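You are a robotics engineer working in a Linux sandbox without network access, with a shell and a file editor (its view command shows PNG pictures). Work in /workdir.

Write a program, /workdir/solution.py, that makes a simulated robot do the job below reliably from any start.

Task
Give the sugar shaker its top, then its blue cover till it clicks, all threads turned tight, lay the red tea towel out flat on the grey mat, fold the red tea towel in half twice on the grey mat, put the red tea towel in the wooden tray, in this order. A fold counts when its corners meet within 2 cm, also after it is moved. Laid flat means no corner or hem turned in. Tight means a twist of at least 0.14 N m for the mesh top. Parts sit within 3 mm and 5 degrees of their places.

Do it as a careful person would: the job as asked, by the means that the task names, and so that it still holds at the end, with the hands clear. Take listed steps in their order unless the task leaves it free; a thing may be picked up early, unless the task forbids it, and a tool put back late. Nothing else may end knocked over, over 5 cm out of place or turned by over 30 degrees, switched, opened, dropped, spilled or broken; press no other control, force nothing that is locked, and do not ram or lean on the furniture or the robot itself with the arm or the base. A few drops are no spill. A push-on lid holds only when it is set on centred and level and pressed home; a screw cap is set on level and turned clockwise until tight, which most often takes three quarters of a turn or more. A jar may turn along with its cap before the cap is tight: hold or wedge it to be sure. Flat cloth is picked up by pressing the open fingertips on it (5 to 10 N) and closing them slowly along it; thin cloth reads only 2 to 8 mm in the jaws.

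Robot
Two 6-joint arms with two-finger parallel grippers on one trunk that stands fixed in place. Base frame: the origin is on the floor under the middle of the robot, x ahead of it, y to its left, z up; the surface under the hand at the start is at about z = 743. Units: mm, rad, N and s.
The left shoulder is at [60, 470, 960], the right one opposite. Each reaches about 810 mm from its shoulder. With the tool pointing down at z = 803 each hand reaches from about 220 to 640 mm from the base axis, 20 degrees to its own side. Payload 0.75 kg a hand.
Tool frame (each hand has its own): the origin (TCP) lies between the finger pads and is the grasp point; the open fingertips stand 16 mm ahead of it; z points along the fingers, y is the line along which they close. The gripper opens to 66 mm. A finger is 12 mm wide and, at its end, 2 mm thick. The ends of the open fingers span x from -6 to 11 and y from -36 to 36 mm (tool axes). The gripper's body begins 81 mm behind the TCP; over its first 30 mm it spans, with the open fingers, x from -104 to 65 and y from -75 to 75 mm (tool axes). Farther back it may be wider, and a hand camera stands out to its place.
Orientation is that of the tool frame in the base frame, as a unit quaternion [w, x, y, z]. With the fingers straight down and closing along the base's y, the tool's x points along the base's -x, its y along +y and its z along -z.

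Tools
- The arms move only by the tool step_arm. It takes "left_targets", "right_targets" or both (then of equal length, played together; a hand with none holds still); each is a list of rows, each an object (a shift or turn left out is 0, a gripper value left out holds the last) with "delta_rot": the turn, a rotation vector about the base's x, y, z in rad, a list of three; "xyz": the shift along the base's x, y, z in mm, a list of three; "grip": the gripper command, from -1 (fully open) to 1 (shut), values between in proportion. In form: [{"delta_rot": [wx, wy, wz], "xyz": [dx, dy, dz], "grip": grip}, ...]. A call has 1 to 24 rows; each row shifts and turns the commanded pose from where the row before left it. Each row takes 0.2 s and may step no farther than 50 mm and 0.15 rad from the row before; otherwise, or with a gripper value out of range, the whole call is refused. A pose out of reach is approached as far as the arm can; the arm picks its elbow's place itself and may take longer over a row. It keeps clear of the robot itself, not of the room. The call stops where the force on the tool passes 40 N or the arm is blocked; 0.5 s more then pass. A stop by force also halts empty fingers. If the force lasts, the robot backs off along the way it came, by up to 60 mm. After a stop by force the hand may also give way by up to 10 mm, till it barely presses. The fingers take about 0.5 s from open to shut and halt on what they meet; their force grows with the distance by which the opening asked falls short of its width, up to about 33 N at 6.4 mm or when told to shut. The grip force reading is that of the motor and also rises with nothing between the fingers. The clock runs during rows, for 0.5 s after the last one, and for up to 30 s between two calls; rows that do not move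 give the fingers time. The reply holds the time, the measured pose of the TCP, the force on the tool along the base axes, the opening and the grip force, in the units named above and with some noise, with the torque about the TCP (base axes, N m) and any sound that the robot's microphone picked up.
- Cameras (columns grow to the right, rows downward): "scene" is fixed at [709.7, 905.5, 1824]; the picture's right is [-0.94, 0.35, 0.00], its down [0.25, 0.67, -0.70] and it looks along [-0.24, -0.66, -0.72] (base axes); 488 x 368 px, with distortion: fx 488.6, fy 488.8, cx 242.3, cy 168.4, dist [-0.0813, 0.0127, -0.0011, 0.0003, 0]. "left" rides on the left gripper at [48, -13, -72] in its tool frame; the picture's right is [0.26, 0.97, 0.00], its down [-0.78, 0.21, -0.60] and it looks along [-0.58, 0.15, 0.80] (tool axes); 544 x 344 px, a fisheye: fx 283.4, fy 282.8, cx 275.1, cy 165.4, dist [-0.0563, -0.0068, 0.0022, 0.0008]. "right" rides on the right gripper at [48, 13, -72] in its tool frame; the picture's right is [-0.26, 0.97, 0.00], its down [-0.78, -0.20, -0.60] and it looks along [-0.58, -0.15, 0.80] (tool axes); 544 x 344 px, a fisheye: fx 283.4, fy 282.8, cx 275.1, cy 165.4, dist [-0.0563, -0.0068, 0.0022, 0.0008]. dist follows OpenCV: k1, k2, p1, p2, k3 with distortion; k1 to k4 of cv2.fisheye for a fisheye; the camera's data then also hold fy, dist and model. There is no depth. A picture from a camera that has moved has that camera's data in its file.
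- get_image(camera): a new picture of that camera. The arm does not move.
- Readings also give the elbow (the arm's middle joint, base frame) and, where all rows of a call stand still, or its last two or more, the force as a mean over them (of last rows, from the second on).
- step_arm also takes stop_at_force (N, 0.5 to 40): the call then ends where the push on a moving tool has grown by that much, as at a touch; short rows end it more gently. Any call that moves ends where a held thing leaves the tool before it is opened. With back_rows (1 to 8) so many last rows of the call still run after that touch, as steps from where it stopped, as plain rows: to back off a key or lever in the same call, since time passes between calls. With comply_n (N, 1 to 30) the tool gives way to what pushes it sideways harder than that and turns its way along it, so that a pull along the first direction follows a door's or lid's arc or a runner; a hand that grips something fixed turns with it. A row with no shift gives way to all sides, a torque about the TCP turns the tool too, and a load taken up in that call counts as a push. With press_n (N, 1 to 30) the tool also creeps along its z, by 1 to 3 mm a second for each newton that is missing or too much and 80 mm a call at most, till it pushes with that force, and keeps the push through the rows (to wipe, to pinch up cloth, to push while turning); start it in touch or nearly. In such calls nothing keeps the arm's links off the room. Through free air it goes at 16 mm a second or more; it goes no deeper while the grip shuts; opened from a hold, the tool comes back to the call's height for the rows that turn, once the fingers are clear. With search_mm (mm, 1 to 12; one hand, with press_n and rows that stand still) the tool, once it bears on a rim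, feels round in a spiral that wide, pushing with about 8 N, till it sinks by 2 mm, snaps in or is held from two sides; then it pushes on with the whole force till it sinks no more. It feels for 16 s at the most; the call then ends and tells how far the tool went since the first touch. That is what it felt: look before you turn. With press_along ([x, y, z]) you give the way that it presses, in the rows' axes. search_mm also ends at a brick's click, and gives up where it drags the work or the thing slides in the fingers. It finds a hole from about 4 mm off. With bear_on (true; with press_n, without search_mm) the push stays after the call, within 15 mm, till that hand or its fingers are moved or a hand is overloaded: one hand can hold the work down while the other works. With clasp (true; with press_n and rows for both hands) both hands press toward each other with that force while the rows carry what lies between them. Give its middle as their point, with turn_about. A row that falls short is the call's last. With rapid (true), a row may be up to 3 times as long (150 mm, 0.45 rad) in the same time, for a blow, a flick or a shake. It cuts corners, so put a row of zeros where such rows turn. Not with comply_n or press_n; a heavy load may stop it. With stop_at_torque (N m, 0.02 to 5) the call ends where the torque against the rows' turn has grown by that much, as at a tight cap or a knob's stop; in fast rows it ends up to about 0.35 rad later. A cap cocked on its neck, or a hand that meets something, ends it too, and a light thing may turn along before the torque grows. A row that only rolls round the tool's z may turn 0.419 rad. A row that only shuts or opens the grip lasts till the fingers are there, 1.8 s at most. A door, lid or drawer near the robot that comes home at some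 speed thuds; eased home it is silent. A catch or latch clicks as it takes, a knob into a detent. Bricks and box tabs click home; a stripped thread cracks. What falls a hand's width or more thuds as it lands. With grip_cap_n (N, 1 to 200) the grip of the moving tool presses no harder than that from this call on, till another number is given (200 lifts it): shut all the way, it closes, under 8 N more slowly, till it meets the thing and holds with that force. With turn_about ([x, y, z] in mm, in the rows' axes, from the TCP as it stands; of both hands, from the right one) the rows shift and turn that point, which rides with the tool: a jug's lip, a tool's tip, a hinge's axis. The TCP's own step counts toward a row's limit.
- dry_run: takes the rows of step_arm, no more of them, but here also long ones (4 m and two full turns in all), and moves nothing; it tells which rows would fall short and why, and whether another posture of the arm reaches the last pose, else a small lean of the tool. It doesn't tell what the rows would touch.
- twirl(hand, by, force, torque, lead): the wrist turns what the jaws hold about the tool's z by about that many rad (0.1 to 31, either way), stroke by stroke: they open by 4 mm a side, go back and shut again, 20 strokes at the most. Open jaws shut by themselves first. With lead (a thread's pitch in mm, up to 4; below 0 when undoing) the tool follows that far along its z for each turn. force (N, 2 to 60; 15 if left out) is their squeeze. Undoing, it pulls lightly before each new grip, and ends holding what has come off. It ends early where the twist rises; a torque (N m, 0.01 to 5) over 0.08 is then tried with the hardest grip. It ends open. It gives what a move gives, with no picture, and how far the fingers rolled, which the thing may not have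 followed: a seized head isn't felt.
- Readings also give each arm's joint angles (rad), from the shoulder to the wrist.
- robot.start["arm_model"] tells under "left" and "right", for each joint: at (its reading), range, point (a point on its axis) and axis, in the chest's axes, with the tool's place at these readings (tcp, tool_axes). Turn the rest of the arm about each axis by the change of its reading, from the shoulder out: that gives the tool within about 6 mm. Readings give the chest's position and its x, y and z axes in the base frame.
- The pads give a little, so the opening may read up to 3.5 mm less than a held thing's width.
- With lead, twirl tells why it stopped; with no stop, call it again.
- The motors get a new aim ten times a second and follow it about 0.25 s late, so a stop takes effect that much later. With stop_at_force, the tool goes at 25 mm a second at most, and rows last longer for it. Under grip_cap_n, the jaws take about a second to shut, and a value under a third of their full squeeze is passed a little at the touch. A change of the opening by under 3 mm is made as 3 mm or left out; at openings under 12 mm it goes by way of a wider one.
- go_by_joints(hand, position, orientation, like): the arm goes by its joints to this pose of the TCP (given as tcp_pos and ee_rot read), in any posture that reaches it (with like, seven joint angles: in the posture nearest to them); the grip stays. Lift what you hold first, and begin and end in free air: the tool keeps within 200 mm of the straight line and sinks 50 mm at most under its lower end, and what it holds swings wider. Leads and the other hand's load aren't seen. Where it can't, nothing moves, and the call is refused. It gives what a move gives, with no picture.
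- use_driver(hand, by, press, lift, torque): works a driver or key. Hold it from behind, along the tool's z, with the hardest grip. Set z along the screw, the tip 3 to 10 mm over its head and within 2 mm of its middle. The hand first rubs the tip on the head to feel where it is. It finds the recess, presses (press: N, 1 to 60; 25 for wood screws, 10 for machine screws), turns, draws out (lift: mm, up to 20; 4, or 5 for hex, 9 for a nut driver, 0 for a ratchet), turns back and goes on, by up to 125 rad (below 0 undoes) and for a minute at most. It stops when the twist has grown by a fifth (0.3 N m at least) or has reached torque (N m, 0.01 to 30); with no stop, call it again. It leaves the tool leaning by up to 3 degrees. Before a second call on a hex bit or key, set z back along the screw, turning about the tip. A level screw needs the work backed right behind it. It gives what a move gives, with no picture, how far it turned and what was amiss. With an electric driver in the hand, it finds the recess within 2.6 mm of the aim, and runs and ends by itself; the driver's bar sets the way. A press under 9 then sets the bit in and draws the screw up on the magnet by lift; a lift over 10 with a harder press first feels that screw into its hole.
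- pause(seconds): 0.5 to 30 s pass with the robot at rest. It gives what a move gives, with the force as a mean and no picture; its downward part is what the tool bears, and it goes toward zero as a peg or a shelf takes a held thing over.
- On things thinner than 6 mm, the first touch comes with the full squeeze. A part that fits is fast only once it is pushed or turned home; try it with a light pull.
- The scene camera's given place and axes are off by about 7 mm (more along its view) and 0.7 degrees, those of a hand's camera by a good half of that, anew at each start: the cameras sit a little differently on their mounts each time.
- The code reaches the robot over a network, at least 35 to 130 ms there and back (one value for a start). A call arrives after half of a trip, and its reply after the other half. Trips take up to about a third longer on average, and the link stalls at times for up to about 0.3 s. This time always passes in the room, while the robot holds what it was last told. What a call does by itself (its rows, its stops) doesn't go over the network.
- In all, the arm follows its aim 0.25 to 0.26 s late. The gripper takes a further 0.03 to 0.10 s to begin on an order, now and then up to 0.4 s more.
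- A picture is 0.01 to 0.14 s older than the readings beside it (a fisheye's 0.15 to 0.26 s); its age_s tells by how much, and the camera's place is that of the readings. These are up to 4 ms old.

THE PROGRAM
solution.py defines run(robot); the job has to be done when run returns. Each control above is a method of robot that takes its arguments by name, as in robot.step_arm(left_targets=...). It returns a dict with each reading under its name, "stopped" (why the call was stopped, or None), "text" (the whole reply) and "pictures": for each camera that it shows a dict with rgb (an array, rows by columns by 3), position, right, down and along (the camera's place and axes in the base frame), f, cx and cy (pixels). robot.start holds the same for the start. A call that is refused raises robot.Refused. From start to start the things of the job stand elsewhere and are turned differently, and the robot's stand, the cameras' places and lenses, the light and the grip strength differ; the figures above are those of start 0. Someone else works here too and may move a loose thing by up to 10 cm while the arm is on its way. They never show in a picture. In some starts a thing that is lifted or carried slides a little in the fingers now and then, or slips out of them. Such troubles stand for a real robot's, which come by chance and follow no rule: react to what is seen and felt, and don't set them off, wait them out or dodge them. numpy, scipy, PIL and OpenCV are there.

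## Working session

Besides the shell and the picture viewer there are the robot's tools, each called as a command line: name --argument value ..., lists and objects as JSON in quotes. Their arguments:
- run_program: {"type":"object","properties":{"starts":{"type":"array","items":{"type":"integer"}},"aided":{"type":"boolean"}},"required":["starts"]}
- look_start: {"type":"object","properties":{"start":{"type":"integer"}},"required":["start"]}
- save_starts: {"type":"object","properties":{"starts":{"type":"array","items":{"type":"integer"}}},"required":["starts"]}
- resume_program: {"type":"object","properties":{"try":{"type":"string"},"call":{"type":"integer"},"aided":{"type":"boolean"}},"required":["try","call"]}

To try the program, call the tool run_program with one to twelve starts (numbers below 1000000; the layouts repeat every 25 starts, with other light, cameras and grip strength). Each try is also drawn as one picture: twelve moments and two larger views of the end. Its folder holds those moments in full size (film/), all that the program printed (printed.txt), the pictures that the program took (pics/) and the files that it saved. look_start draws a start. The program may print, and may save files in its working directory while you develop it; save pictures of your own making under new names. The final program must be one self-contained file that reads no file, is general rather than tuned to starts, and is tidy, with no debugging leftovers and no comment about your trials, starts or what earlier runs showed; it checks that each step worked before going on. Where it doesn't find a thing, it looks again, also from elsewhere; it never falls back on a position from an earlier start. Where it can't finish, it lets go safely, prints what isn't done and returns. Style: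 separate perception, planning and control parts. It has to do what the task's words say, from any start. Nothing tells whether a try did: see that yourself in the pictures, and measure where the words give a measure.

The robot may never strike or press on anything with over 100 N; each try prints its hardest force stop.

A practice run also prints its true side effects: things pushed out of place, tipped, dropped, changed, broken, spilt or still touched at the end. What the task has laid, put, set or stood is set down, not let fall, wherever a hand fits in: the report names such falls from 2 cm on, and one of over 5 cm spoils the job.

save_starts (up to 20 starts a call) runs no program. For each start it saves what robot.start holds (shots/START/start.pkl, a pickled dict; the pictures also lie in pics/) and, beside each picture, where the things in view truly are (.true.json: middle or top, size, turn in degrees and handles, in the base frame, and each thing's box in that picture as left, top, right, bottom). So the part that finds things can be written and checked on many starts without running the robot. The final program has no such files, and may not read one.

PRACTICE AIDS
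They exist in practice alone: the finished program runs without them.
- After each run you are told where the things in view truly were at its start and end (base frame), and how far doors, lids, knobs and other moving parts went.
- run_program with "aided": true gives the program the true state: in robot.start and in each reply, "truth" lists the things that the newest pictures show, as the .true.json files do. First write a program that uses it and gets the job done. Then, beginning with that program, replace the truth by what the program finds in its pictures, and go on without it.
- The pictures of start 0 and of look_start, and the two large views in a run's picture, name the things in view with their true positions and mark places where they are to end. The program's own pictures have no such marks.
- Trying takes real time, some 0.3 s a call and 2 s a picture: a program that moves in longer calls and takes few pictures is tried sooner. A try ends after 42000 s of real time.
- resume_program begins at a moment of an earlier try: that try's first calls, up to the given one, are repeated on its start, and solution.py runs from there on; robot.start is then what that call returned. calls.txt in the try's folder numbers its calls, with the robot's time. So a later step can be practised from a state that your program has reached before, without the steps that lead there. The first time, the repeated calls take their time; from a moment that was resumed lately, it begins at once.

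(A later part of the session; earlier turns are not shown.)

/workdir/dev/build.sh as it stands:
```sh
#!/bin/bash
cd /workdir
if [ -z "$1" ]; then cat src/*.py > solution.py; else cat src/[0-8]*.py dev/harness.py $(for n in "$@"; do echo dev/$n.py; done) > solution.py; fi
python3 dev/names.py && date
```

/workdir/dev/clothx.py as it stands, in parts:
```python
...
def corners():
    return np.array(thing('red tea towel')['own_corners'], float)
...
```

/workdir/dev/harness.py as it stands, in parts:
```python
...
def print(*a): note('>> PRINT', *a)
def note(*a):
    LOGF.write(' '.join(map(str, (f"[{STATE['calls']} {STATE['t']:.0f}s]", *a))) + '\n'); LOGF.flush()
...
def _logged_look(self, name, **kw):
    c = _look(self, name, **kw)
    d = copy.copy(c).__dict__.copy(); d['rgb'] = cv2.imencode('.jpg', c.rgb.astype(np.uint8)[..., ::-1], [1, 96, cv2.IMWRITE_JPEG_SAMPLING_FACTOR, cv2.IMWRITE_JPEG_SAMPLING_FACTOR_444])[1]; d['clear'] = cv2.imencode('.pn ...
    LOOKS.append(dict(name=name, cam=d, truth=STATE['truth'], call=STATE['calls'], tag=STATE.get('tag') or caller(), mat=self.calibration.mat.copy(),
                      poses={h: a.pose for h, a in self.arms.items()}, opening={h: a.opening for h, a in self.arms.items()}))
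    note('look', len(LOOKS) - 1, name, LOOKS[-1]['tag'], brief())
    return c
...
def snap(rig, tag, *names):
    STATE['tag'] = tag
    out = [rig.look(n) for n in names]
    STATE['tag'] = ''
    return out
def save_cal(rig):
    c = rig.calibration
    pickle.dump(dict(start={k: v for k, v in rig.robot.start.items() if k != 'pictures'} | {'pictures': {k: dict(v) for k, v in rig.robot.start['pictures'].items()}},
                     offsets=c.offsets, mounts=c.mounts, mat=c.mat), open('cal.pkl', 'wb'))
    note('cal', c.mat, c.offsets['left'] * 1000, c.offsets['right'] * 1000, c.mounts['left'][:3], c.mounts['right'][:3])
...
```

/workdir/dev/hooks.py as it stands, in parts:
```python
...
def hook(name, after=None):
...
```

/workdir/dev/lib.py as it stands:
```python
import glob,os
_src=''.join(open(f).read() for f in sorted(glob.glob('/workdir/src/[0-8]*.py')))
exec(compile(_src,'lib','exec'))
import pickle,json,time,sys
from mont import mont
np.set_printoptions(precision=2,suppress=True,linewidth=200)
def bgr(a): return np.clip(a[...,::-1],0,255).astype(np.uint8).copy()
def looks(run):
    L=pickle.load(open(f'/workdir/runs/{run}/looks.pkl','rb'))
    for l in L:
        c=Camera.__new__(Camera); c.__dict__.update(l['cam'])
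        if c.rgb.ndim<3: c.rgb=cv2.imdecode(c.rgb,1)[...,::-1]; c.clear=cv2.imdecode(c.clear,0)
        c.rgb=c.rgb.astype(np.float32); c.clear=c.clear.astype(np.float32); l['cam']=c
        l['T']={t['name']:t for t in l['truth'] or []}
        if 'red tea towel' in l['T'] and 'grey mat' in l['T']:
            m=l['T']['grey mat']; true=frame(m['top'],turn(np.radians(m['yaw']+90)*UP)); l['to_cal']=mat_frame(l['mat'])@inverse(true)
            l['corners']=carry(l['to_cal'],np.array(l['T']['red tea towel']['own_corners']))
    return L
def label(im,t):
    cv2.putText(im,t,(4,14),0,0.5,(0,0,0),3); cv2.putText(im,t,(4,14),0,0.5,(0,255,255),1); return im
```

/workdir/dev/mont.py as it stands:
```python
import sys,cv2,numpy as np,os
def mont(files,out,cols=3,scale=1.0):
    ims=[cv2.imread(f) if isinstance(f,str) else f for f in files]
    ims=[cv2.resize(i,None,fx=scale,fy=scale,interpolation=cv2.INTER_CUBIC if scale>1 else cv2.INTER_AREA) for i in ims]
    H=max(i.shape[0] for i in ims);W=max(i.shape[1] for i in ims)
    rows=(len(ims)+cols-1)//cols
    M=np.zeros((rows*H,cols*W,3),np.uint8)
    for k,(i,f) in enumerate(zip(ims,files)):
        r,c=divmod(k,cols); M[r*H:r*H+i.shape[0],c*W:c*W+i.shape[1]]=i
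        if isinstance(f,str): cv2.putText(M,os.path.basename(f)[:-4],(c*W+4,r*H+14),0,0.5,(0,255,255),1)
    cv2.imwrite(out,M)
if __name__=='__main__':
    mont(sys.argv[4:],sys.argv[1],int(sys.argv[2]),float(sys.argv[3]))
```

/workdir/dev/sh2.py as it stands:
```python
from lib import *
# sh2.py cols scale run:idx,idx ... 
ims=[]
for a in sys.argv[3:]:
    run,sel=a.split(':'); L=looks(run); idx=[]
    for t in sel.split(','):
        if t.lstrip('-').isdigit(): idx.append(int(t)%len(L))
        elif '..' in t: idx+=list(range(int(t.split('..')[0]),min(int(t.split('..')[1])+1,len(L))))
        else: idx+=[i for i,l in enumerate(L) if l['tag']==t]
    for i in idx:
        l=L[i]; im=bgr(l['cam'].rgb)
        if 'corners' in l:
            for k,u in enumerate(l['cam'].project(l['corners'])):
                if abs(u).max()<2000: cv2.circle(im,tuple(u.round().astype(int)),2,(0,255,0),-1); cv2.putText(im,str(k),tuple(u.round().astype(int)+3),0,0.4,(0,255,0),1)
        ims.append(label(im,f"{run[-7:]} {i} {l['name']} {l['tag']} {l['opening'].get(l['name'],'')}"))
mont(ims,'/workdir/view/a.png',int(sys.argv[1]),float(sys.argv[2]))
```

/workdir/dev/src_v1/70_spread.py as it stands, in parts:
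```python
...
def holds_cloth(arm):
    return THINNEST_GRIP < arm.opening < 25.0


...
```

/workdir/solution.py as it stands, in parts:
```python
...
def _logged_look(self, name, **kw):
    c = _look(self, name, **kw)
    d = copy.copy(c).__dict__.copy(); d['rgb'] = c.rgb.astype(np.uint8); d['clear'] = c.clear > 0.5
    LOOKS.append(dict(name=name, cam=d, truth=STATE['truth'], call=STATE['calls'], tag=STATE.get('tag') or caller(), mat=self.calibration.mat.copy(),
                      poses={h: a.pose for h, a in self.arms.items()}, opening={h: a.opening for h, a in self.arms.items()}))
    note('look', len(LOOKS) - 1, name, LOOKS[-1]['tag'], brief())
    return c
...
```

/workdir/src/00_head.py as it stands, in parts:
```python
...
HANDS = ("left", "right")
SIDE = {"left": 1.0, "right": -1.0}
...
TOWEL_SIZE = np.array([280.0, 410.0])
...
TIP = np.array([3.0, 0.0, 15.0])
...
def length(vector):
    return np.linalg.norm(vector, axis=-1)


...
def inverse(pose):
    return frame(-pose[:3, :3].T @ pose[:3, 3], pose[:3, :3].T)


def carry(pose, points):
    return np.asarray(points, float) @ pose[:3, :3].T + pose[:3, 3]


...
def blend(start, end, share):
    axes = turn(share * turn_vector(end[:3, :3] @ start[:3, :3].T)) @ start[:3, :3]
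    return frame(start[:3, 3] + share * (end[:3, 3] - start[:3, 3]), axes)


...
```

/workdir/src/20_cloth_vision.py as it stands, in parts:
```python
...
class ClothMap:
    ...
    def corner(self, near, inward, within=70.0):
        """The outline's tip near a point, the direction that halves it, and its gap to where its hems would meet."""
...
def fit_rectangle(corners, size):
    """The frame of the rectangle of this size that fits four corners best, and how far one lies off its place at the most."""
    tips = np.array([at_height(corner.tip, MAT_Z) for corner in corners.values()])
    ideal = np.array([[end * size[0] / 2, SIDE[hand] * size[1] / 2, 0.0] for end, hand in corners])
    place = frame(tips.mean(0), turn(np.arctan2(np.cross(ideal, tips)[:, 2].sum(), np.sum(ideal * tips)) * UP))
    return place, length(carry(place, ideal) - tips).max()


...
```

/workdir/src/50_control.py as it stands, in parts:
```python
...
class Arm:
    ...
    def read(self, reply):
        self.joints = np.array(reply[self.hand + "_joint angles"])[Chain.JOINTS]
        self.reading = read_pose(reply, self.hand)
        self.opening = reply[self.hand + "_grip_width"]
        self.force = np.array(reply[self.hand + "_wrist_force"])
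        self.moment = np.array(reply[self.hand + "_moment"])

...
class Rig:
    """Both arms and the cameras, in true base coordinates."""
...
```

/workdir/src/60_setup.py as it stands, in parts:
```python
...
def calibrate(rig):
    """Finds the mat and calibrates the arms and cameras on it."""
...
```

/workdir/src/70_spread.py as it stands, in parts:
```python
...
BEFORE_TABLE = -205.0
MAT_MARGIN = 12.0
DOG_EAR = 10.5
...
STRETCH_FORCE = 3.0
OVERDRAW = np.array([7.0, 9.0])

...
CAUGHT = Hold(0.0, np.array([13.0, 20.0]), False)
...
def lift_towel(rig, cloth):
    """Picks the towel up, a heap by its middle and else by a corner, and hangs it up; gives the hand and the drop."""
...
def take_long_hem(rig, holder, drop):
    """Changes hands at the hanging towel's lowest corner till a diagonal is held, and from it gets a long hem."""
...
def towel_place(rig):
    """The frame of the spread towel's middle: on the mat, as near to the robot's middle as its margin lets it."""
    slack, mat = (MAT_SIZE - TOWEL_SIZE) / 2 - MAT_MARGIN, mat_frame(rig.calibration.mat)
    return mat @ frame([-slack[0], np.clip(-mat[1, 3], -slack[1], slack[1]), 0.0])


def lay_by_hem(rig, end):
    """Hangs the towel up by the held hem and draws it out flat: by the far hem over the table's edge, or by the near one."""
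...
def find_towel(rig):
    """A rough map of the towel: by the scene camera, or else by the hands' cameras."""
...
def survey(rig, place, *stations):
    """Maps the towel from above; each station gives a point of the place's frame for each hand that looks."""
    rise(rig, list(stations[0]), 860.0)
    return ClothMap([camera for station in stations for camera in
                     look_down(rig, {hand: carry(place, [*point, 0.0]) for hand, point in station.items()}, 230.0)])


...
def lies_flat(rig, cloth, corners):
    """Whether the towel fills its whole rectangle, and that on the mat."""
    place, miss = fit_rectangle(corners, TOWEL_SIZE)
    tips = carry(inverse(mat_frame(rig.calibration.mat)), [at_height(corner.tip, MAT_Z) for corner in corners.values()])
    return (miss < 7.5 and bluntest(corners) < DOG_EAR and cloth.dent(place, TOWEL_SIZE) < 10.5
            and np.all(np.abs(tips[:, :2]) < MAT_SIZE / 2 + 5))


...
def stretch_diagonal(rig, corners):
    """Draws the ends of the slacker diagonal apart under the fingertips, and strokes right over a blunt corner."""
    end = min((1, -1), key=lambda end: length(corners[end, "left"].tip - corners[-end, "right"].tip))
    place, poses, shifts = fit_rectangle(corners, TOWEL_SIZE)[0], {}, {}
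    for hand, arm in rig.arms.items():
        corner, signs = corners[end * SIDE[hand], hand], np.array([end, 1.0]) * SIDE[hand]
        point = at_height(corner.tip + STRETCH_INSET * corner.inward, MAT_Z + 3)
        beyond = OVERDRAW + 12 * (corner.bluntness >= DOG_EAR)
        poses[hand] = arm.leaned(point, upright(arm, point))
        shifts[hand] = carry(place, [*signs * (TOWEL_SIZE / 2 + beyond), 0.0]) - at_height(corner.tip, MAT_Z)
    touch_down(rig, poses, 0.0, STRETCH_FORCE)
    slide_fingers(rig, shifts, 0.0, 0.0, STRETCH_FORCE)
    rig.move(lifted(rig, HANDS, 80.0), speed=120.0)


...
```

```bash
cd /workdir; python3 - <<'E'
s=open('dev/harness.py').read()
s=s.replace("d['rgb'] = c.rgb.astype(np.uint8); d['clear'] = c.clear > 0.5","d['rgb'] = cv2.imencode('.jpg', c.rgb.astype(np.uint8)[..., ::-1], [1, 96, cv2.IMWRITE_JPEG_SAMPLING_FACTOR, cv2.IMWRITE_JPEG_SAMPLING_FACTOR_444])[1]; d['clear'] = cv2.imencode('.png', (c.clear > 0.5).astype(np.uint8))[1]")
open('dev/harness.py','w').write(s)
s=open('dev/lib.py').read()
s=s.replace("c.__dict__.update(l['cam']); c.rgb","c.__dict__.update(l['cam'])\n        if c.rgb.ndim<3: c.rgb=cv2.imdecode(c.rgb,1)[...,::-1]; c.clear=cv2.imdecode(c.clear,0)\n        c.rgb")
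open('dev/lib.py','w').write(s)
E
python3 -c "
import cv2,numpy as np
print(cv2.imencode('.jpg', np.zeros((8,8,3),np.uint8)[...,::-1], [1, 96, cv2.IMWRITE_JPEG_SAMPLING_FACTOR, cv2.IMWRITE_JPEG_SAMPLING_FACTOR_444])[1].shape)"
grep -B3 -A3 "left the tool" runs/033_start13/log.txt runs/024_start1/log.txt | cut -c1-230 | grep -v look
```

```text
(630,)
runs/033_start13/log.txt-[40 49s]    . step_arm  [3] 2.0s r p[647.1, -440.7, 810.0] F[2.2, 0.1, -4.2] M[0.03, 0.18, 0.0] w66.0 g0.1 
runs/033_start13/log.txt-[41 50s]    . step_arm  [2] 2.2s r p[647.5, -442.6, 810.5] F[-1.2, -1.2, 0.1] M[0.01, -0.13, 0.04] w53.1 g27.9 
runs/033_start13/log.txt-[42 51s]    . step_arm  [2] 2.2s r p[647.8, -443.1, 844.1] F[0.1, 0.0, -4.3] M[-0.03, -0.17, 0.03] w53.7 g0.0 
runs/033_start13/log.txt:[43 52s]    . step_arm  [24] 2.0s r p[646.8, -439.9, 843.2] F[2.1, 0.4, -0.7] M[0.03, 0.04, -0.03] w0.0 g21.5 stopped in row 1 (right hand): the held thing left the tool; the commanded pose is now the meas
runs/033_start13/log.txt-[43 52s] >> PRINT Setback: the shaker can is not in the fingers
runs/033_start13/log.txt-[44 54s]    . step_arm  [1] 1.9s r p[646.8, -439.5, 843.2] F[1.9, 0.0, -0.2] M[0.03, 0.09, 0.0] w65.7 g0.0 
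runs/033_start13/log.txt-[45 55s]    . step_arm  [3, 3] 1.9s l p[334.1, 594.1, 1023.8] F[2.2, 2.2, 1.6] M[0.02, -0.11, -0.03] w66.0 g0.0 r p[650.7, -441.5, 905.2] F[0.4, -1.1, -4.0] M[0.07, -0.13, -0.01] w65.7 g0.0 
--
runs/024_start1/log.txt-[5 289s] >> ridge [[442, 248, 747], [437, 250, 744], [444, -164, 750], [440, -163, 757]] top 757.0 open 0.51 l:w61.6 tip[330.2 157.9 858.9] r:w62.0 tip[317.5  43.6 759.2]
runs/024_start1/log.txt-[6 290s]    . step_arm  [1] 2.6s r p[323.2, 29.4, 762.5] F[-0.4, -0.1, 1.4] M[-0.1, 0.01, -0.04] w62.0 g0.2 
runs/024_start1/log.txt-[7 291s]    . step_arm {'press_n': 8.0} [2] 7.5s r p[323.5, 29.9, 760.9] F[-2.1, -4.1, 8.3] M[-0.21, 0.07, 0.0] w62.0 g0.1 
runs/024_start1/log.txt:[8 295s]    . step_arm {'press_n': 8.0} [12] 33.9s r p[324.5, 32.2, 760.7] F[2.3, 4.6, 5.5] M[-0.12, 0.07, 0.01] w5.6 g0.1 stopped in row 9 (right hand): the held thing left the tool; the commanded pose is 
runs/024_start1/log.txt-[9 302s]    . step_arm  [3] 32.5s r p[324.6, 32.4, 760.7] F[1.5, 2.2, 2.9] M[0.05, -0.09, -0.03] w0.0 g0.6 
runs/024_start1/log.txt-[9 302s] closed 5.6 0.0 0.6
runs/024_start1/log.txt-[10 303s]    . pause {'seconds': 0.5} [] 5.4s l p[323.8, 160.6, 869.0] F[-1.8, 0.1, -0.8] M[0.04, -0.13, 0.16] w61.6 g0.0 r p[324.6, 32.4, 760.7] F[2.3, 3.2, 2.7] M[0.06, -0.08, 0.01] w0.0 g1.2 
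```

```bash
cd /workdir; grep -E '^\[(43[3-9]|44[0-8]) ' runs/060_start100/log.txt | sed -E 's/can \[.*cover[^|]*\| //' | cut -c1-220
```

```text
[433 657s]    . pause {'seconds': 0.5} [] 4.3s l p[343.6, 600.0, 1011.6] F[6.2, 1.6, 0.1] M[0.02, -0.19, -0.03] w0.0 g15.1 r p[328.4, -76.3, 759.0] F[0.1, -0.2, 8.9] M[-0.05, 0.03, 0.03] w3.2 g8.2 
[434 657s] look 93 right shovel towel own [[443, 105, 751], [444, 104, 752], [431, 110, 744], [417, 100, 745]] top 767.0 open 0.25
[434 657s] >> < shovel_corner w3.2 TRUE [[443, 105, 751], [444, 104, 752], [431, 110, 744], [417, 100, 745]] [2, 16, 17, 27] top 767.0 open 0.25 spread 28.2
[435 658s]    . step_arm  [2] 5.4s r p[324.6, -98.7, 799.6] F[2.4, 4.8, -4.3] M[0.08, -0.08, 0.01] w2.9 g6.4 
[436 663s]    . step_arm  [20] 25.2s r p[290.7, -498.1, 833.5] F[-4.3, 3.3, 0.1] M[-0.1, -0.08, -0.12] w2.9 g6.3 
[437 666s]    . step_arm  [13] 21.5s r p[473.4, -525.8, 782.7] F[-8.7, 2.9, 1.8] M[0.0, -0.16, -0.07] w2.6 g6.9 
[438 667s]    . step_arm  [5] 11.3s r p[483.1, -509.2, 767.5] F[-7.7, 0.2, 6.6] M[0.07, 0.22, -0.05] w2.9 g7.0 
[439 669s]    . step_arm  [4] 7.1s r p[486.0, -508.8, 774.1] F[-2.4, 1.0, -2.9] M[0.0, -0.22, -0.08] w35.8 g0.0 
[440 671s]    . step_arm  [6] 4.5s r p[507.4, -524.7, 850.6] F[-1.2, 0.0, -4.0] M[0.0, -0.18, -0.05] w35.8 g0.0 
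[441 674s]    . step_arm  [12] 2.7s r p[323.3, -426.7, 995.4] F[7.3, 0.4, 0.6] M[0.07, -0.17, 0.01] w65.9 g0.0 
[442 674s] look 94 right find_tray towel own [[270, -514, 762], [276, -508, 758], [269, -521, 762], [277, -532, 756]] top 782.0 open 0.24
[443 676s]    . step_arm  [10] 2.8s r p[335.8, -483.7, 1003.9] F[6.6, 1.3, 2.1] M[0.01, 0.19, -0.01] w65.9 g0.0 
[444 676s] look 95 right find_tray towel own [[270, -514, 762], [276, -508, 758], [269, -521, 762], [277, -532, 756]] top 782.0 open 0.24
[444 676s] >> < find_tray [ 397. -456.] 4 true [ 401. -454.] 4
[445 679s]    . step_arm  [7] 2.5s r p[416.8, -452.0, 896.3] F[-6.5, -0.1, -0.5] M[-0.05, 0.15, 0.04] w65.9 g0.1 
[446 679s] look 96 right survey towel own [[270, -514, 762], [276, -508, 758], [269, -521, 762], [277, -532, 756]] top 782.0 open 0.24
[447 680s]    . step_arm  [6] 1.7s r p[305.7, -461.3, 900.6] F[6.8, 1.1, -0.7] M[-0.02, 0.09, 0.0] w65.9 g0.1 
[448 680s] look 97 right survey towel own [[270, -514, 762], [276, -508, 758], [269, -521, 762], [277, -532, 756]] top 782.0 open 0.24
[448 680s] >> SURVEY  [9, 3, 10, 2] [[200.0, 195.0], [142.0, 125.0]] TRUE [[272, -514, 762], [278, -508, 758], [271, -521, 762], [279, -532, 756]] [9, 15, 15, 20] top 782.0 open 0.24 spread 24.1
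[448 680s] >> < check_tray FAILED the folded towel does not lie within the tray
[448 680s] >> PRINT Setback: the folded towel does not lie within the tray
```

View /workdir/runs/060_start100/film.png

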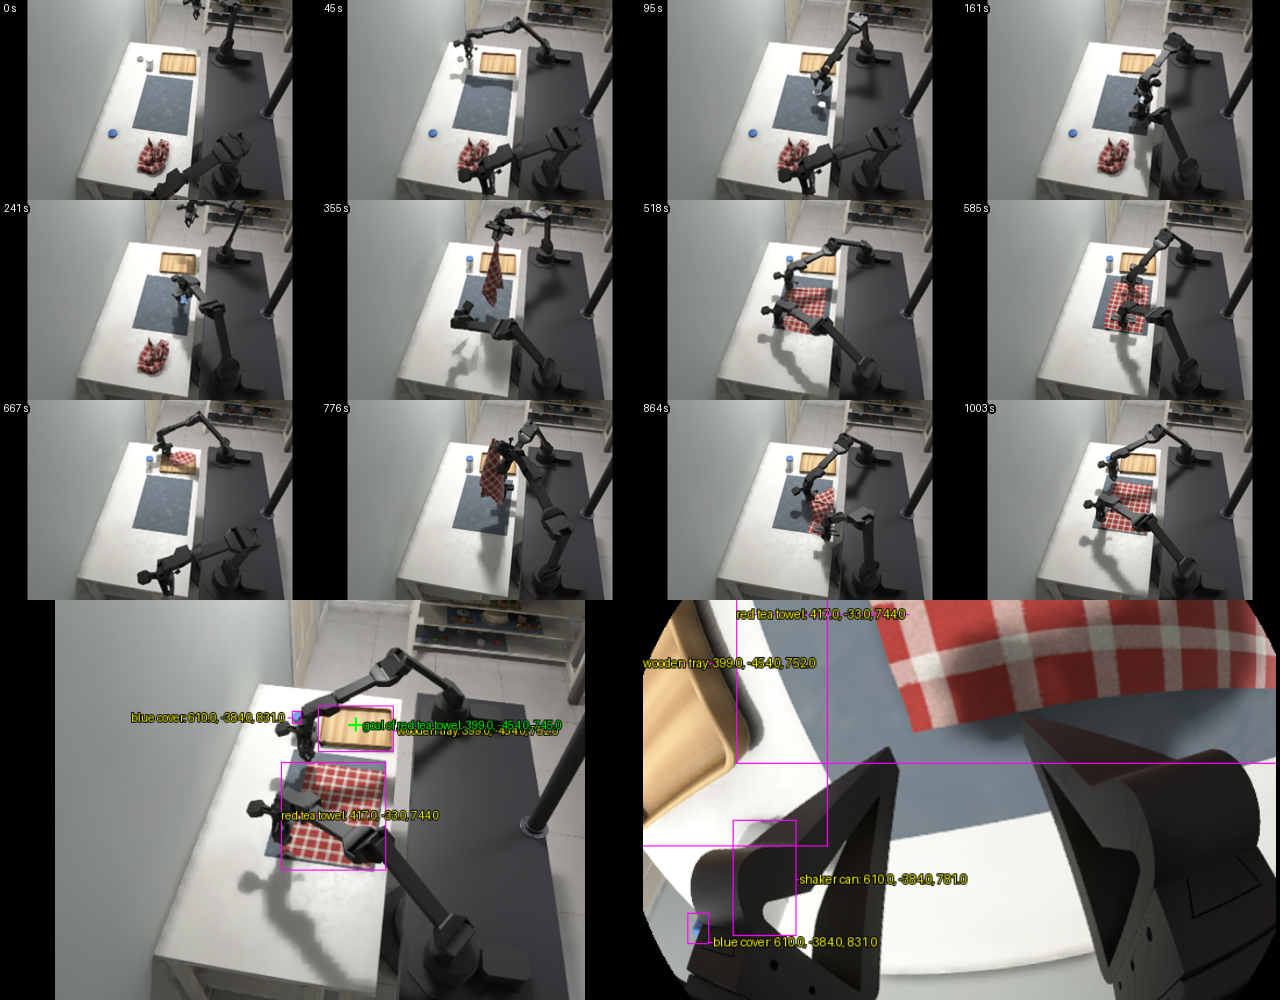

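```bash
cd /workdir
python3 - <<'E'
def sub(p, old, new):
    s=open(p).read(); assert s.count(old)==1, (p, old, s.count(old)); open(p,'w').write(s.replace(old,new))
P='src/70_spread.py'
sub(P,'''        beyond = OVERDRAW + 12 * (corner.bluntness >= DOG_EAR)
''','')
sub(P,'TOWEL_SIZE / 2 + beyond','TOWEL_SIZE / 2 + OVERDRAW')
sub(P,'under the fingertips, and strokes right over a blunt corner.','under the fingertips.')
sub(P,'MAT_SIZE / 2 + 5))','MAT_SIZE / 2 + 12))')
sub(P,'''    place, poses, shifts = fit_rectangle(corners, TOWEL_SIZE)[0], {}, {}
''','''    place, poses, shifts = blend(fit_rectangle(corners, TOWEL_SIZE)[0], towel_place(rig), 0.25), {}, {}
''')
sub(P,'MAT_MARGIN = 12.0','MAT_MARGIN = 16.0')
sub(P,'OVERDRAW = np.array([7.0, 9.0])','OVERDRAW = np.array([6.0, 8.0])')
E
cat > dev/z3.py <<'E'
LIMIT = 330
def stage(rig, tag):
    for h, a in rig.arms.items():
        if a.hold is CAUGHT and holds_cloth(a):
            snap(rig, tag, h); c = corners(); k = length(c - a.tip).argmin()
            note('>> STAGE', tag, h[0], a.opening, (carry(inverse(a.pose), c[k]) - TIP).round().astype(int).tolist())
hook('catch_lowest_corner', lambda r, rig, *a: stage(rig, 's0'))
hook('bring_level', lambda r, rig, *a: stage(rig, 's1'))
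hook('lay_diagonal', lambda r, rig, *a: stage(rig, 's2'))
_hs = Rig.hold_still
def _staged(self, hands, grips_, **k):
    last = sys._getframe(1).f_code.co_name == 'lay_by_hem'
    if last: stage(self, 's4')
    r = _hs(self, hands, grips_, **k)
    if last: stage(self, 's5')
    return r
Rig.hold_still = _staged
_cc = carry_cloth
def carry_cloth(rig, goals, holding, speed=170.0, **k):
    _cc(rig, goals, holding, speed, **k)
    if sys._getframe(1).f_code.co_name == 'lay_by_hem' and speed == 170.0: stage(rig, 's3')
def experiment(robot):
    rig = Rig(robot); calibrate(rig); save_cal(rig)
    take_long_hem(rig, *lift_towel(rig, find_towel(rig)))
    lay_by_hem(rig, 1)
    snap(rig, 's6', *[h for h, a in rig.arms.items() if a.hold is CAUGHT])
    survey(rig, towel_place(rig), *({hand: (x, SIDE[hand] * y) for hand in HANDS} for x, y in ((115, 185), (-125, 165)))).corners()
E
dev/build.sh hooks hooks2 z3
```

```text
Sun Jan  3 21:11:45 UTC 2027
```

run_program --starts '[125,126,127,128,129,130,131,132,133,134]' --aided true

```text
start 125: the program ran to its end; ended at 211 s after 143 calls; force stops 0; side effects: none; picture: runs/061_start125/film.png
truly, at the start (base frame, mm): shaker can middle [610.0, -385.0, 781.0], turned -101.0 degrees; mesh top middle [704.0, -457.0, 750.0], turned -82.0 degrees; blue cover middle [725.0, 241.0, 746.0], turned -55.0 degrees; red tea towel middle [428.0, 341.0, 762.0], its own corners [[390.0, 315.0, 742.0], [424.0, 227.0, 741.0], [496.0, 242.0, 770.0], [512.0, 443.0, 741.0]], 26% lying open; grey mat top [443.0, -60.0, 743.0], turned -90.0 degrees; linen tray top [399.0, -454.0, 745.0], turned -86.0 degrees; tea towel middle [68.0, 948.0, 913.0], its own corners [[-46.0, 781.0, 911.0], [-41.0, 783.0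, 913.0], [-42.0, 790.0, 914.0], [-42.0, 794.0, 916.0]], 26% lying open; wooden tray middle [399.0, -454.0, 752.0], turned -86.0 degrees
truly, at the end (base frame, mm): shaker can middle [610.0, -385.0, 781.0], turned -101.0 degrees; mesh top middle [704.0, -457.0, 750.0], turned -82.0 degrees; blue cover middle [725.0, 241.0, 746.0], turned -55.0 degrees; red tea towel middle [435.0, -33.0, 744.0], its own corners [[291.0, -237.0, 744.0], [568.0, -241.0, 746.0], [586.0, 164.0, 744.0], [319.0, 166.0, 757.0]], 98% lying open; grey mat top [443.0, -60.0, 743.0], turned -90.0 degrees; linen tray top [399.0, -454.0, 745.0], turned -86.0 degrees; wooden tray middle [399.0, -454.0, 752.0], turned -86.0 degrees

start 126: the program ran to its end; ended at 186 s after 132 calls; force stops 0; side effects: none; picture: runs/061_start126/film.png
truly, at the start (base frame, mm): shaker can middle [684.0, -273.0, 781.0], turned -67.0 degrees; mesh top middle [651.0, -395.0, 750.0], turned -125.0 degrees; blue cover middle [712.0, 242.0, 746.0], turned -71.0 degrees; red tea towel middle [428.0, 441.0, 762.0], its own corners [[390.0, 415.0, 742.0], [424.0, 327.0, 741.0], [496.0, 342.0, 770.0], [512.0, 543.0, 741.0]], 26% lying open; grey mat top [443.0, 40.0, 743.0], turned -90.0 degrees; linen tray top [411.0, -356.0, 745.0], turned -89.0 degrees; tea towel middle [68.0, 1048.0, 913.0], its own corners [[-46.0, 881.0, 911.0], [-41.0, 883.0, 913.0], [-42.0, 890.0, 914.0], [-42.0, 894.0, 916.0]], 26% lying open
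truly, at the end (base frame, mm): shaker can middle [684.0, -273.0, 781.0], turned -67.0 degrees; mesh top middle [651.0, -395.0, 750.0], turned -125.0 degrees; blue cover middle [712.0, 242.0, 746.0], turned -71.0 degrees; red tea towel middle [427.0, 22.0, 744.0], its own corners [[578.0, -173.0, 744.0], [307.0, -192.0, 744.0], [282.0, 222.0, 744.0], [543.0, 215.0, 744.0]], 97% lying open; grey mat top [443.0, 40.0, 743.0], turned -90.0 degrees; linen tray top [411.0, -356.0, 745.0], turned -89.0 degrees; wooden tray middle [411.0, -356.0, 752.0], turned -89.0 degrees

start 127: the program ran to its end; ended at 204 s after 146 calls; force stops 0; side effects: none; picture: runs/061_start127/film.png
truly, at the start (base frame, mm): shaker can middle [715.0, -313.0, 781.0], turned -80.0 degrees; mesh top middle [632.0, -450.0, 750.0], turned -73.0 degrees; blue cover middle [704.0, 202.0, 746.0], turned -128.0 degrees; red tea towel middle [428.0, 341.0, 762.0], its own corners [[390.0, 315.0, 742.0], [424.0, 227.0, 741.0], [496.0, 242.0, 770.0], [512.0, 443.0, 741.0]], 26% lying open; grey mat top [443.0, -60.0, 743.0], turned -90.0 degrees; linen tray top [414.0, -475.0, 745.0], turned -89.0 degrees; wooden tray middle [414.0, -475.0, 752.0], turned -89.0 degrees; tea towel middle [68.0, 948.0, 913.0], its own corners [[-46.0, 781.0, 911.0], [-41.0, 783.0, 913.0], [-42.0, 790.0, 914.0], [-42.0, 794.0, 916.0]], 26% lying open
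truly, at the end (base frame, mm): shaker can middle [715.0, -313.0, 781.0], turned -80.0 degrees; mesh top middle [632.0, -450.0, 750.0], turned -73.0 degrees; blue cover middle [704.0, 202.0, 746.0], turned -128.0 degrees; red tea towel middle [421.0, -48.0, 744.0], its own corners [[294.0, -258.0, 748.0], [571.0, -248.0, 744.0], [555.0, 164.0, 744.0], [283.0, 154.0, 748.0]], 97% lying open; grey mat top [443.0, -60.0, 743.0], turned -90.0 degrees; linen tray top [414.0, -475.0, 745.0], turned -89.0 degrees; wooden tray middle [414.0, -475.0, 752.0], turned -89.0 degrees

start 128: the program ran to its end; ended at 331 s after 225 calls; force stops 0; side effects: red towel is still touched; picture: runs/061_start128/film.png
truly, at the start (base frame, mm): shaker can middle [628.0, -389.0, 781.0], turned -90.0 degrees; mesh top middle [660.0, -480.0, 750.0], turned -121.0 degrees; blue cover middle [703.0, 241.0, 746.0], turned -70.0 degrees; red tea towel middle [428.0, 341.0, 762.0], its own corners [[390.0, 315.0, 742.0], [424.0, 227.0, 741.0], [496.0, 242.0, 770.0], [512.0, 443.0, 741.0]], 26% lying open; grey mat top [443.0, -60.0, 743.0], turned -90.0 degrees; linen tray top [422.0, -446.0, 745.0], turned -89.0 degrees; tea towel middle [68.0, 948.0, 913.0], its own corners [[-46.0, 781.0, 911.0], [-41.0, 783.0, 913.0], [-42.0, 790.0, 914.0], [-42.0, 794.0, 916.0]], 26% lying open; wooden tray middle [422.0, -446.0, 752.0], turned -89.0 degrees
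truly, at the end (base frame, mm): shaker can middle [628.0, -389.0, 781.0], turned -90.0 degrees; mesh top middle [660.0, -480.0, 750.0], turned -121.0 degrees; blue cover middle [703.0, 241.0, 746.0], turned -70.0 degrees; red tea towel middle [381.0, -31.0, 929.0], its own corners [[385.0, -230.0, 788.0], [406.0, -195.0, 1039.0], [410.0, 160.0, 1067.0], [401.0, 159.0, 803.0]], 13% lying open; grey mat top [443.0, -60.0, 743.0], turned -90.0 degrees; linen tray top [422.0, -446.0, 745.0], turned -89.0 degrees; wooden tray middle [422.0, -446.0, 752.0], turned -89.0 degrees
EXC KeyboardInterrupt('time')

start 129: the program ran to its end; ended at 186 s after 132 calls; force stops 0; side effects: none; picture: runs/061_start129/film.png
truly, at the start (base frame, mm): shaker can middle [657.0, -384.0, 781.0], turned -100.0 degrees; mesh top middle [618.0, -460.0, 750.0], turned -96.0 degrees; blue cover middle [580.0, 264.0, 746.0], turned -94.0 degrees; red tea towel middle [428.0, 341.0, 762.0], its own corners [[390.0, 315.0, 742.0], [424.0, 227.0, 741.0], [496.0, 242.0, 770.0], [512.0, 443.0, 741.0]], 26% lying open; grey mat top [443.0, -60.0, 743.0], turned -90.0 degrees; linen tray top [414.0, -473.0, 745.0], turned -92.0 degrees; wooden tray middle [414.0, -473.0, 752.0], turned -92.0 degrees; tea towel middle [68.0, 948.0, 913.0], its own corners [[-46.0, 781.0, 911.0], [-41.0, 783.0, 913.0], [-42.0, 790.0, 914.0], [-42.0, 794.0, 916.0]], 26% lying open
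truly, at the end (base frame, mm): shaker can middle [657.0, -384.0, 781.0], turned -100.0 degrees; mesh top middle [618.0, -460.0, 750.0], turned -96.0 degrees; blue cover middle [580.0, 264.0, 746.0], turned -94.0 degrees; red tea towel middle [428.0, -44.0, 744.0], its own corners [[291.0, -253.0, 745.0], [572.0, -249.0, 744.0], [567.0, 163.0, 744.0], [294.0, 161.0, 752.0]], 100% lying open; grey mat top [443.0, -60.0, 743.0], turned -90.0 degrees; linen tray top [414.0, -473.0, 745.0], turned -92.0 degrees; wooden tray middle [414.0, -473.0, 752.0], turned -92.0 degrees

start 130: the program ran to its end; ended at 196 s after 133 calls; force stops 0; side effects: none; picture: runs/061_start130/film.png
truly, at the start (base frame, mm): shaker can middle [658.0, -365.0, 781.0], turned -97.0 degrees; mesh top middle [626.0, -484.0, 750.0], turned -113.0 degrees; blue cover middle [661.0, 194.0, 746.0], turned -85.0 degrees; red tea towel middle [428.0, 341.0, 762.0], its own corners [[390.0, 315.0, 742.0], [424.0, 227.0, 741.0], [496.0, 242.0, 770.0], [512.0, 443.0, 741.0]], 26% lying open; grey mat top [443.0, -60.0, 743.0], turned -90.0 degrees; linen tray top [414.0, -457.0, 745.0], turned -94.0 degrees; wooden tray middle [414.0, -457.0, 752.0], turned -94.0 degrees
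truly, at the end (base frame, mm): shaker can middle [658.0, -365.0, 781.0], turned -97.0 degrees; mesh top middle [626.0, -484.0, 750.0], turned -113.0 degrees; blue cover middle [661.0, 194.0, 746.0], turned -85.0 degrees; red tea towel middle [413.0, -47.0, 744.0], its own corners [[285.0, -261.0, 744.0], [562.0, -248.0, 744.0], [549.0, 166.0, 744.0], [269.0, 150.0, 753.0]], 100% lying open; grey mat top [443.0, -60.0, 743.0], turned -90.0 degrees; linen tray top [414.0, -457.0, 745.0], turned -94.0 degrees; wooden tray middle [414.0, -457.0, 752.0], turned -94.0 degrees

start 131: the program ran to its end; ended at 206 s after 144 calls; force stops 0; side effects: none; picture: runs/061_start131/film.png
truly, at the start (base frame, mm): shaker can middle [650.0, -357.0, 781.0], turned -68.0 degrees; mesh top middle [637.0, -458.0, 750.0], turned -71.0 degrees; blue cover middle [563.0, 267.0, 746.0], turned -122.0 degrees; red tea towel middle [428.0, 341.0, 762.0], its own corners [[390.0, 315.0, 742.0], [424.0, 227.0, 741.0], [496.0, 242.0, 770.0], [512.0, 443.0, 741.0]], 26% lying open; grey mat top [443.0, -60.0, 743.0], turned -90.0 degrees; linen tray top [409.0, -456.0, 745.0], turned -93.0 degrees; wooden tray middle [409.0, -456.0, 752.0], turned -93.0 degrees
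truly, at the end (base frame, mm): shaker can middle [650.0, -357.0, 781.0], turned -68.0 degrees; mesh top middle [637.0, -458.0, 750.0], turned -71.0 degrees; blue cover middle [563.0, 267.0, 746.0], turned -122.0 degrees; red tea towel middle [425.0, -40.0, 744.0], its own corners [[287.0, -249.0, 747.0], [569.0, -244.0, 744.0], [565.0, 170.0, 744.0], [296.0, 164.0, 755.0]], 100% lying open; grey mat top [443.0, -60.0, 743.0], turned -90.0 degrees; linen tray top [409.0, -456.0, 745.0], turned -93.0 degrees; wooden tray middle [409.0, -456.0, 752.0], turned -93.0 degrees

start 132: the program ran to its end; ended at 182 s after 132 calls; force stops 0; side effects: none; picture: runs/061_start132/film.png
truly, at the start (base frame, mm): shaker can middle [717.0, -346.0, 781.0], turned -123.0 degrees; mesh top middle [654.0, -431.0, 750.0], turned -84.0 degrees; blue cover middle [570.0, 299.0, 746.0], turned -76.0 degrees; red tea towel middle [428.0, 341.0, 762.0], its own corners [[390.0, 315.0, 742.0], [424.0, 227.0, 741.0], [496.0, 242.0, 770.0], [512.0, 443.0, 741.0]], 26% lying open; grey mat top [443.0, -60.0, 743.0], turned -90.0 degrees; linen tray top [402.0, -469.0, 745.0], turned -86.0 degrees; wooden tray middle [402.0, -469.0, 752.0], turned -86.0 degrees; tea towel middle [68.0, 948.0, 913.0], its own corners [[-46.0, 781.0, 911.0], [-41.0, 783.0, 913.0], [-42.0, 790.0, 914.0], [-42.0, 794.0, 916.0]], 26% lying open
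truly, at the end (base frame, mm): shaker can middle [717.0, -346.0, 781.0], turned -123.0 degrees; mesh top middle [654.0, -431.0, 750.0], turned -84.0 degrees; blue cover middle [570.0, 299.0, 746.0], turned -76.0 degrees; red tea towel middle [423.0, -43.0, 744.0], its own corners [[562.0, -248.0, 744.0], [284.0, -248.0, 744.0], [285.0, 164.0, 744.0], [569.0, 164.0, 744.0]], 99% lying open; grey mat top [443.0, -60.0, 743.0], turned -90.0 degrees; linen tray top [402.0, -469.0, 745.0], turned -86.0 degrees; wooden tray middle [402.0, -469.0, 752.0], turned -86.0 degrees

start 133: the program ran to its end; ended at 86 s after 60 calls; force stops 0; side effects: red towel is still touched; picture: runs/061_start133/film.png
truly, at the start (base frame, mm): shaker can middle [701.0, -293.0, 781.0], turned -64.0 degrees; mesh top middle [610.0, -383.0, 750.0], turned -90.0 degrees; blue cover middle [600.0, 270.0, 746.0], turned -71.0 degrees; red tea towel middle [428.0, 341.0, 762.0], its own corners [[390.0, 315.0, 742.0], [424.0, 227.0, 741.0], [496.0, 242.0, 770.0], [512.0, 443.0, 741.0]], 26% lying open; grey mat top [443.0, -60.0, 743.0], turned -90.0 degrees; linen tray top [403.0, -449.0, 745.0], turned -90.0 degrees; tea towel middle [68.0, 948.0, 913.0], its own corners [[-46.0, 781.0, 911.0], [-41.0, 783.0, 913.0], [-42.0, 790.0, 914.0], [-42.0, 794.0, 916.0]], 26% lying open; wooden tray middle [403.0, -449.0, 752.0], turned -90.0 degrees
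truly, at the end (base frame, mm): shaker can middle [701.0, -293.0, 781.0], turned -64.0 degrees; mesh top middle [610.0, -383.0, 750.0], turned -90.0 degrees; blue cover middle [600.0, 270.0, 746.0], turned -71.0 degrees; red tea towel middle [395.0, 65.0, 1072.0], its own corners [[393.0, -139.0, 1115.0], [411.0, 27.0, 950.0], [455.0, 114.0, 1088.0], [436.0, 155.0, 960.0]], 15% lying open; grey mat top [443.0, -60.0, 743.0], turned -90.0 degrees
EXC Failure('the towel slipped out of the fingers')

start 134: the program ran to its end; ended at 188 s after 132 calls; force stops 0; side effects: none; picture: runs/061_start134/film.png
truly, at the start (base frame, mm): shaker can middle [617.0, -393.0, 781.0], turned -74.0 degrees; mesh top middle [701.0, -419.0, 750.0], turned -77.0 degrees; blue cover middle [665.0, 281.0, 746.0], turned -110.0 degrees; red tea towel middle [428.0, 341.0, 762.0], its own corners [[390.0, 316.0, 742.0], [424.0, 228.0, 741.0], [496.0, 242.0, 770.0], [512.0, 443.0, 741.0]], 26% lying open; grey mat top [443.0, -60.0, 743.0], turned -90.0 degrees; linen tray top [403.0, -433.0, 745.0], turned -90.0 degrees; tea towel middle [68.0, 948.0, 913.0], its own corners [[-46.0, 781.0, 911.0], [-41.0, 783.0, 913.0], [-42.0, 790.0, 914.0], [-42.0, 794.0, 916.0]], 26% lying open
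truly, at the end (base frame, mm): shaker can middle [617.0, -393.0, 781.0], turned -74.0 degrees; mesh top middle [701.0, -419.0, 750.0], turned -77.0 degrees; blue cover middle [665.0, 281.0, 746.0], turned -110.0 degrees; red tea towel middle [411.0, -29.0, 744.0], its own corners [[271.0, -236.0, 744.0], [551.0, -233.0, 745.0], [554.0, 173.0, 744.0], [277.0, 179.0, 745.0]], 98% lying open; grey mat top [443.0, -60.0, 743.0], turned -90.0 degrees; linen tray top [403.0, -433.0, 745.0], turned -90.0 degrees; wooden tray middle [403.0, -433.0, 752.0], turned -90.0 degrees
```

```bash
cd /workdir; for s in 125 126 127 128 129 130 131 132 133 134; do echo -n "$s: "; grep -E 'STAGE|SURVEY miss|FAILED' runs/061_start$s/log.txt | grep -v 'note(' | sed -E 's/.*STAGE //; s/.*SURVEY //; s/TRUE.*//; s/, /,/g; s/\.0//g' | tr '\n' '|'; echo; done; cd dev; python3 sh2.py 5 0.6 061_start126:s2,s3,s4,s6 061_start129:s2,s3,s4,s6 061_start132:s2,s3,s4,s6 061_start125:s2,s3,s4,s6
```

```text
125: s0 r 1.5 [28,-4,-21]|s1 r 1.8 [0,1,-35]|s0 l 1.8 [40,-2,-10]|s0 r 1.8 [0,0,-35]|s1 l 1.8 [38,-10,-14]|s1 r 1.8 [-13,1,-31]|s2 l 1.5 [36,10,-15]|s2 r 1.8 [-8,1,-33]|s3 l 1.5 [29,-9,-22]|s4 l 1.5 [27,-1,-24]|s5 l 11.5 [20,-9,-31]|miss 10 dent 9 [12,1,14,4] [[268,276],[404,405]] |
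126: s0 r 1.9 [34,-4,-12]|s1 r 1.9 [26,3,-16]|s0 l 1.9 [31,-4,-4]|s0 r 1.5 [18,1,-22]|s1 l 1.7 [27,-1,-7]|s1 r 1.5 [12,-2,-22]|s2 l 1.7 [29,-1,-6]|s2 r 1.5 [14,-2,-24]|s3 r 1.5 [15,-2,-23]|s4 r 1.5 [14,-2,-23]|s5 r 12.5 [13,-8,-28]|miss 12 dent 12 [18,20,5,2] [[267,270],[398,412]] |
127: s0 r 1.7 [21,-3,6]|s1 r 1.7 [23,-2,7]|s0 l 1.4 [15,-1,-4]|s0 r 1.7 [16,2,6]|s1 l 1.4 [12,0,-4]|s1 r 1.7 [18,-2,3]|s2 l 1.4 [15,1,-5]|s2 r 1.7 [16,0,2]|s3 l 1.4 [12,1,-6]|s4 l 1.4 [13,2,-2]|s5 l 11.2 [13,5,-10]|miss 7 dent 11 [3,5,8,4] [[267,275],[413,412]] |
128: s0 r 1.6 [27,-6,-33]|s1 r 1.6 [-3,2,-44]|s0 l 1.6 [33,4,-5]|s0 r 1.3 [-5,1,-41]|s1 l 1.6 [30,1,-7]|s1 r 1.2 [-30,-5,-26]|s2 l 1.6 [30,-1,-7]|s2 r 1.2 [-22,-10,-34]|s0 l 1.6 [24,-1,-11]|s0 r 1.6 [25,-3,-1]|s1 l 1.6 [25,2,-12]|s1 r 1.6 [25,-1,-1]|s2 l 1.6 [25,-1,-11]|s2 r 1.6 [23,2,-2]|s0 l 1.6 [22,-3,-15]|s0 r 1.6 [22,-1,-3]|s1 l 1.6 [24,1,-15]|s1 r 1.6 [21,-3,-5]|s2 l 1.6 [23,-1,-13]|s2 r 1.6 [20,-2,-7]|s0 l 1.6 [22,-3,-15]|s0 r 1.6 [15,-1,-3]|s1 l 1.6 [24,1,-15]|s1 r 1.6 [15,-1,-2]|s2 l 1.6 [23,-2,-14]|s2 r 1.6 [15,-1,-2]|
129: s0 r 1.5 [26,0,-4]|s1 r 1.5 [21,0,-6]|s0 l 1.8 [26,1,-7]|s0 r 1.3 [20,1,-6]|s1 l 1.8 [25,1,-9]|s1 r 1.3 [20,1,-8]|s2 l 1.8 [20,-1,-10]|s2 r 1.3 [21,1,-7]|s3 l 1.8 [19,-1,-11]|s4 l 1.8 [18,0,-11]|s5 l 11.9 [16,-1,-13]|miss 6 dent 6 [8,2,5,2] [[269,278],[410,413]] |
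130: s0 r 1.8 [22,-2,1]|s1 r 1.8 [24,-2,0]|s0 l 1.3 [14,-7,17]|s0 r 1.8 [15,3,0]|s1 l 1.3 [13,12,9]|s1 r 1.8 [16,-1,-6]|s2 l 1.3 [12,14,13]|s2 r 1.8 [14,0,-6]|s3 l 1.3 [13,12,10]|s4 l 1.3 [12,-13,6]|s5 l 12.3 [14,-15,3]|miss 3 dent 3 [6,5,7,3] [[279,277],[411,409]] |
131: s0 r 1.9 [21,0,-5]|s1 r 1.9 [20,-1,-4]|s0 l 1.9 [27,0,0]|s0 r 1.5 [17,0,-7]|s1 l 1.9 [27,2,1]|s1 r 1.5 [18,-1,-6]|s2 l 1.9 [27,1,0]|s2 r 1.5 [18,-1,-7]|s3 l 1.9 [26,1,0]|s4 l 1.9 [27,1,-2]|s5 l 11.5 [19,-8,-14]|miss 9 dent 10 [6,5,6,3] [[266,280],[412,410]] |
132: s0 r 2 [33,-3,11]|s1 r 2 [30,-2,13]|s0 l 1.8 [30,2,-20]|s0 r 2 [30,1,9]|s1 l 1.8 [22,0,-22]|s1 r 1.5 [26,-3,5]|s2 l 1.8 [23,-3,-22]|s2 r 1.5 [28,-1,4]|s3 r 1.5 [26,-1,4]|s4 r 1.8 [26,-1,4]|s5 r 11.5 [20,3,-12]|miss 2 dent 6 [5,8,3,2] [[278,277],[412,409]] |
133: s0 r 1 [25,-1,-11]|[60 86s] >> < bring_level FAILED the towel slipped out of the fingers|
134: s0 r 1.6 [27,-3,-28]|s1 r 1.6 [7,-1,-36]|s0 l 1.9 [37,1,-8]|s0 r 1.6 [1,-1,-37]|s1 l 1.9 [34,-9,-8]|s1 r 1.6 [-15,2,-35]|s2 l 1.6 [-1,-2,-32]|s2 r 1.6 [-10,1,-36]|s3 l 1.6 [1,-2,-31]|s4 l 1.6 [-1,-3,-30]|s5 l 11.6 [-11,0,-34]|miss 4 dent 7 [12,3,3,3] [[274,281],[404,413]] |
```

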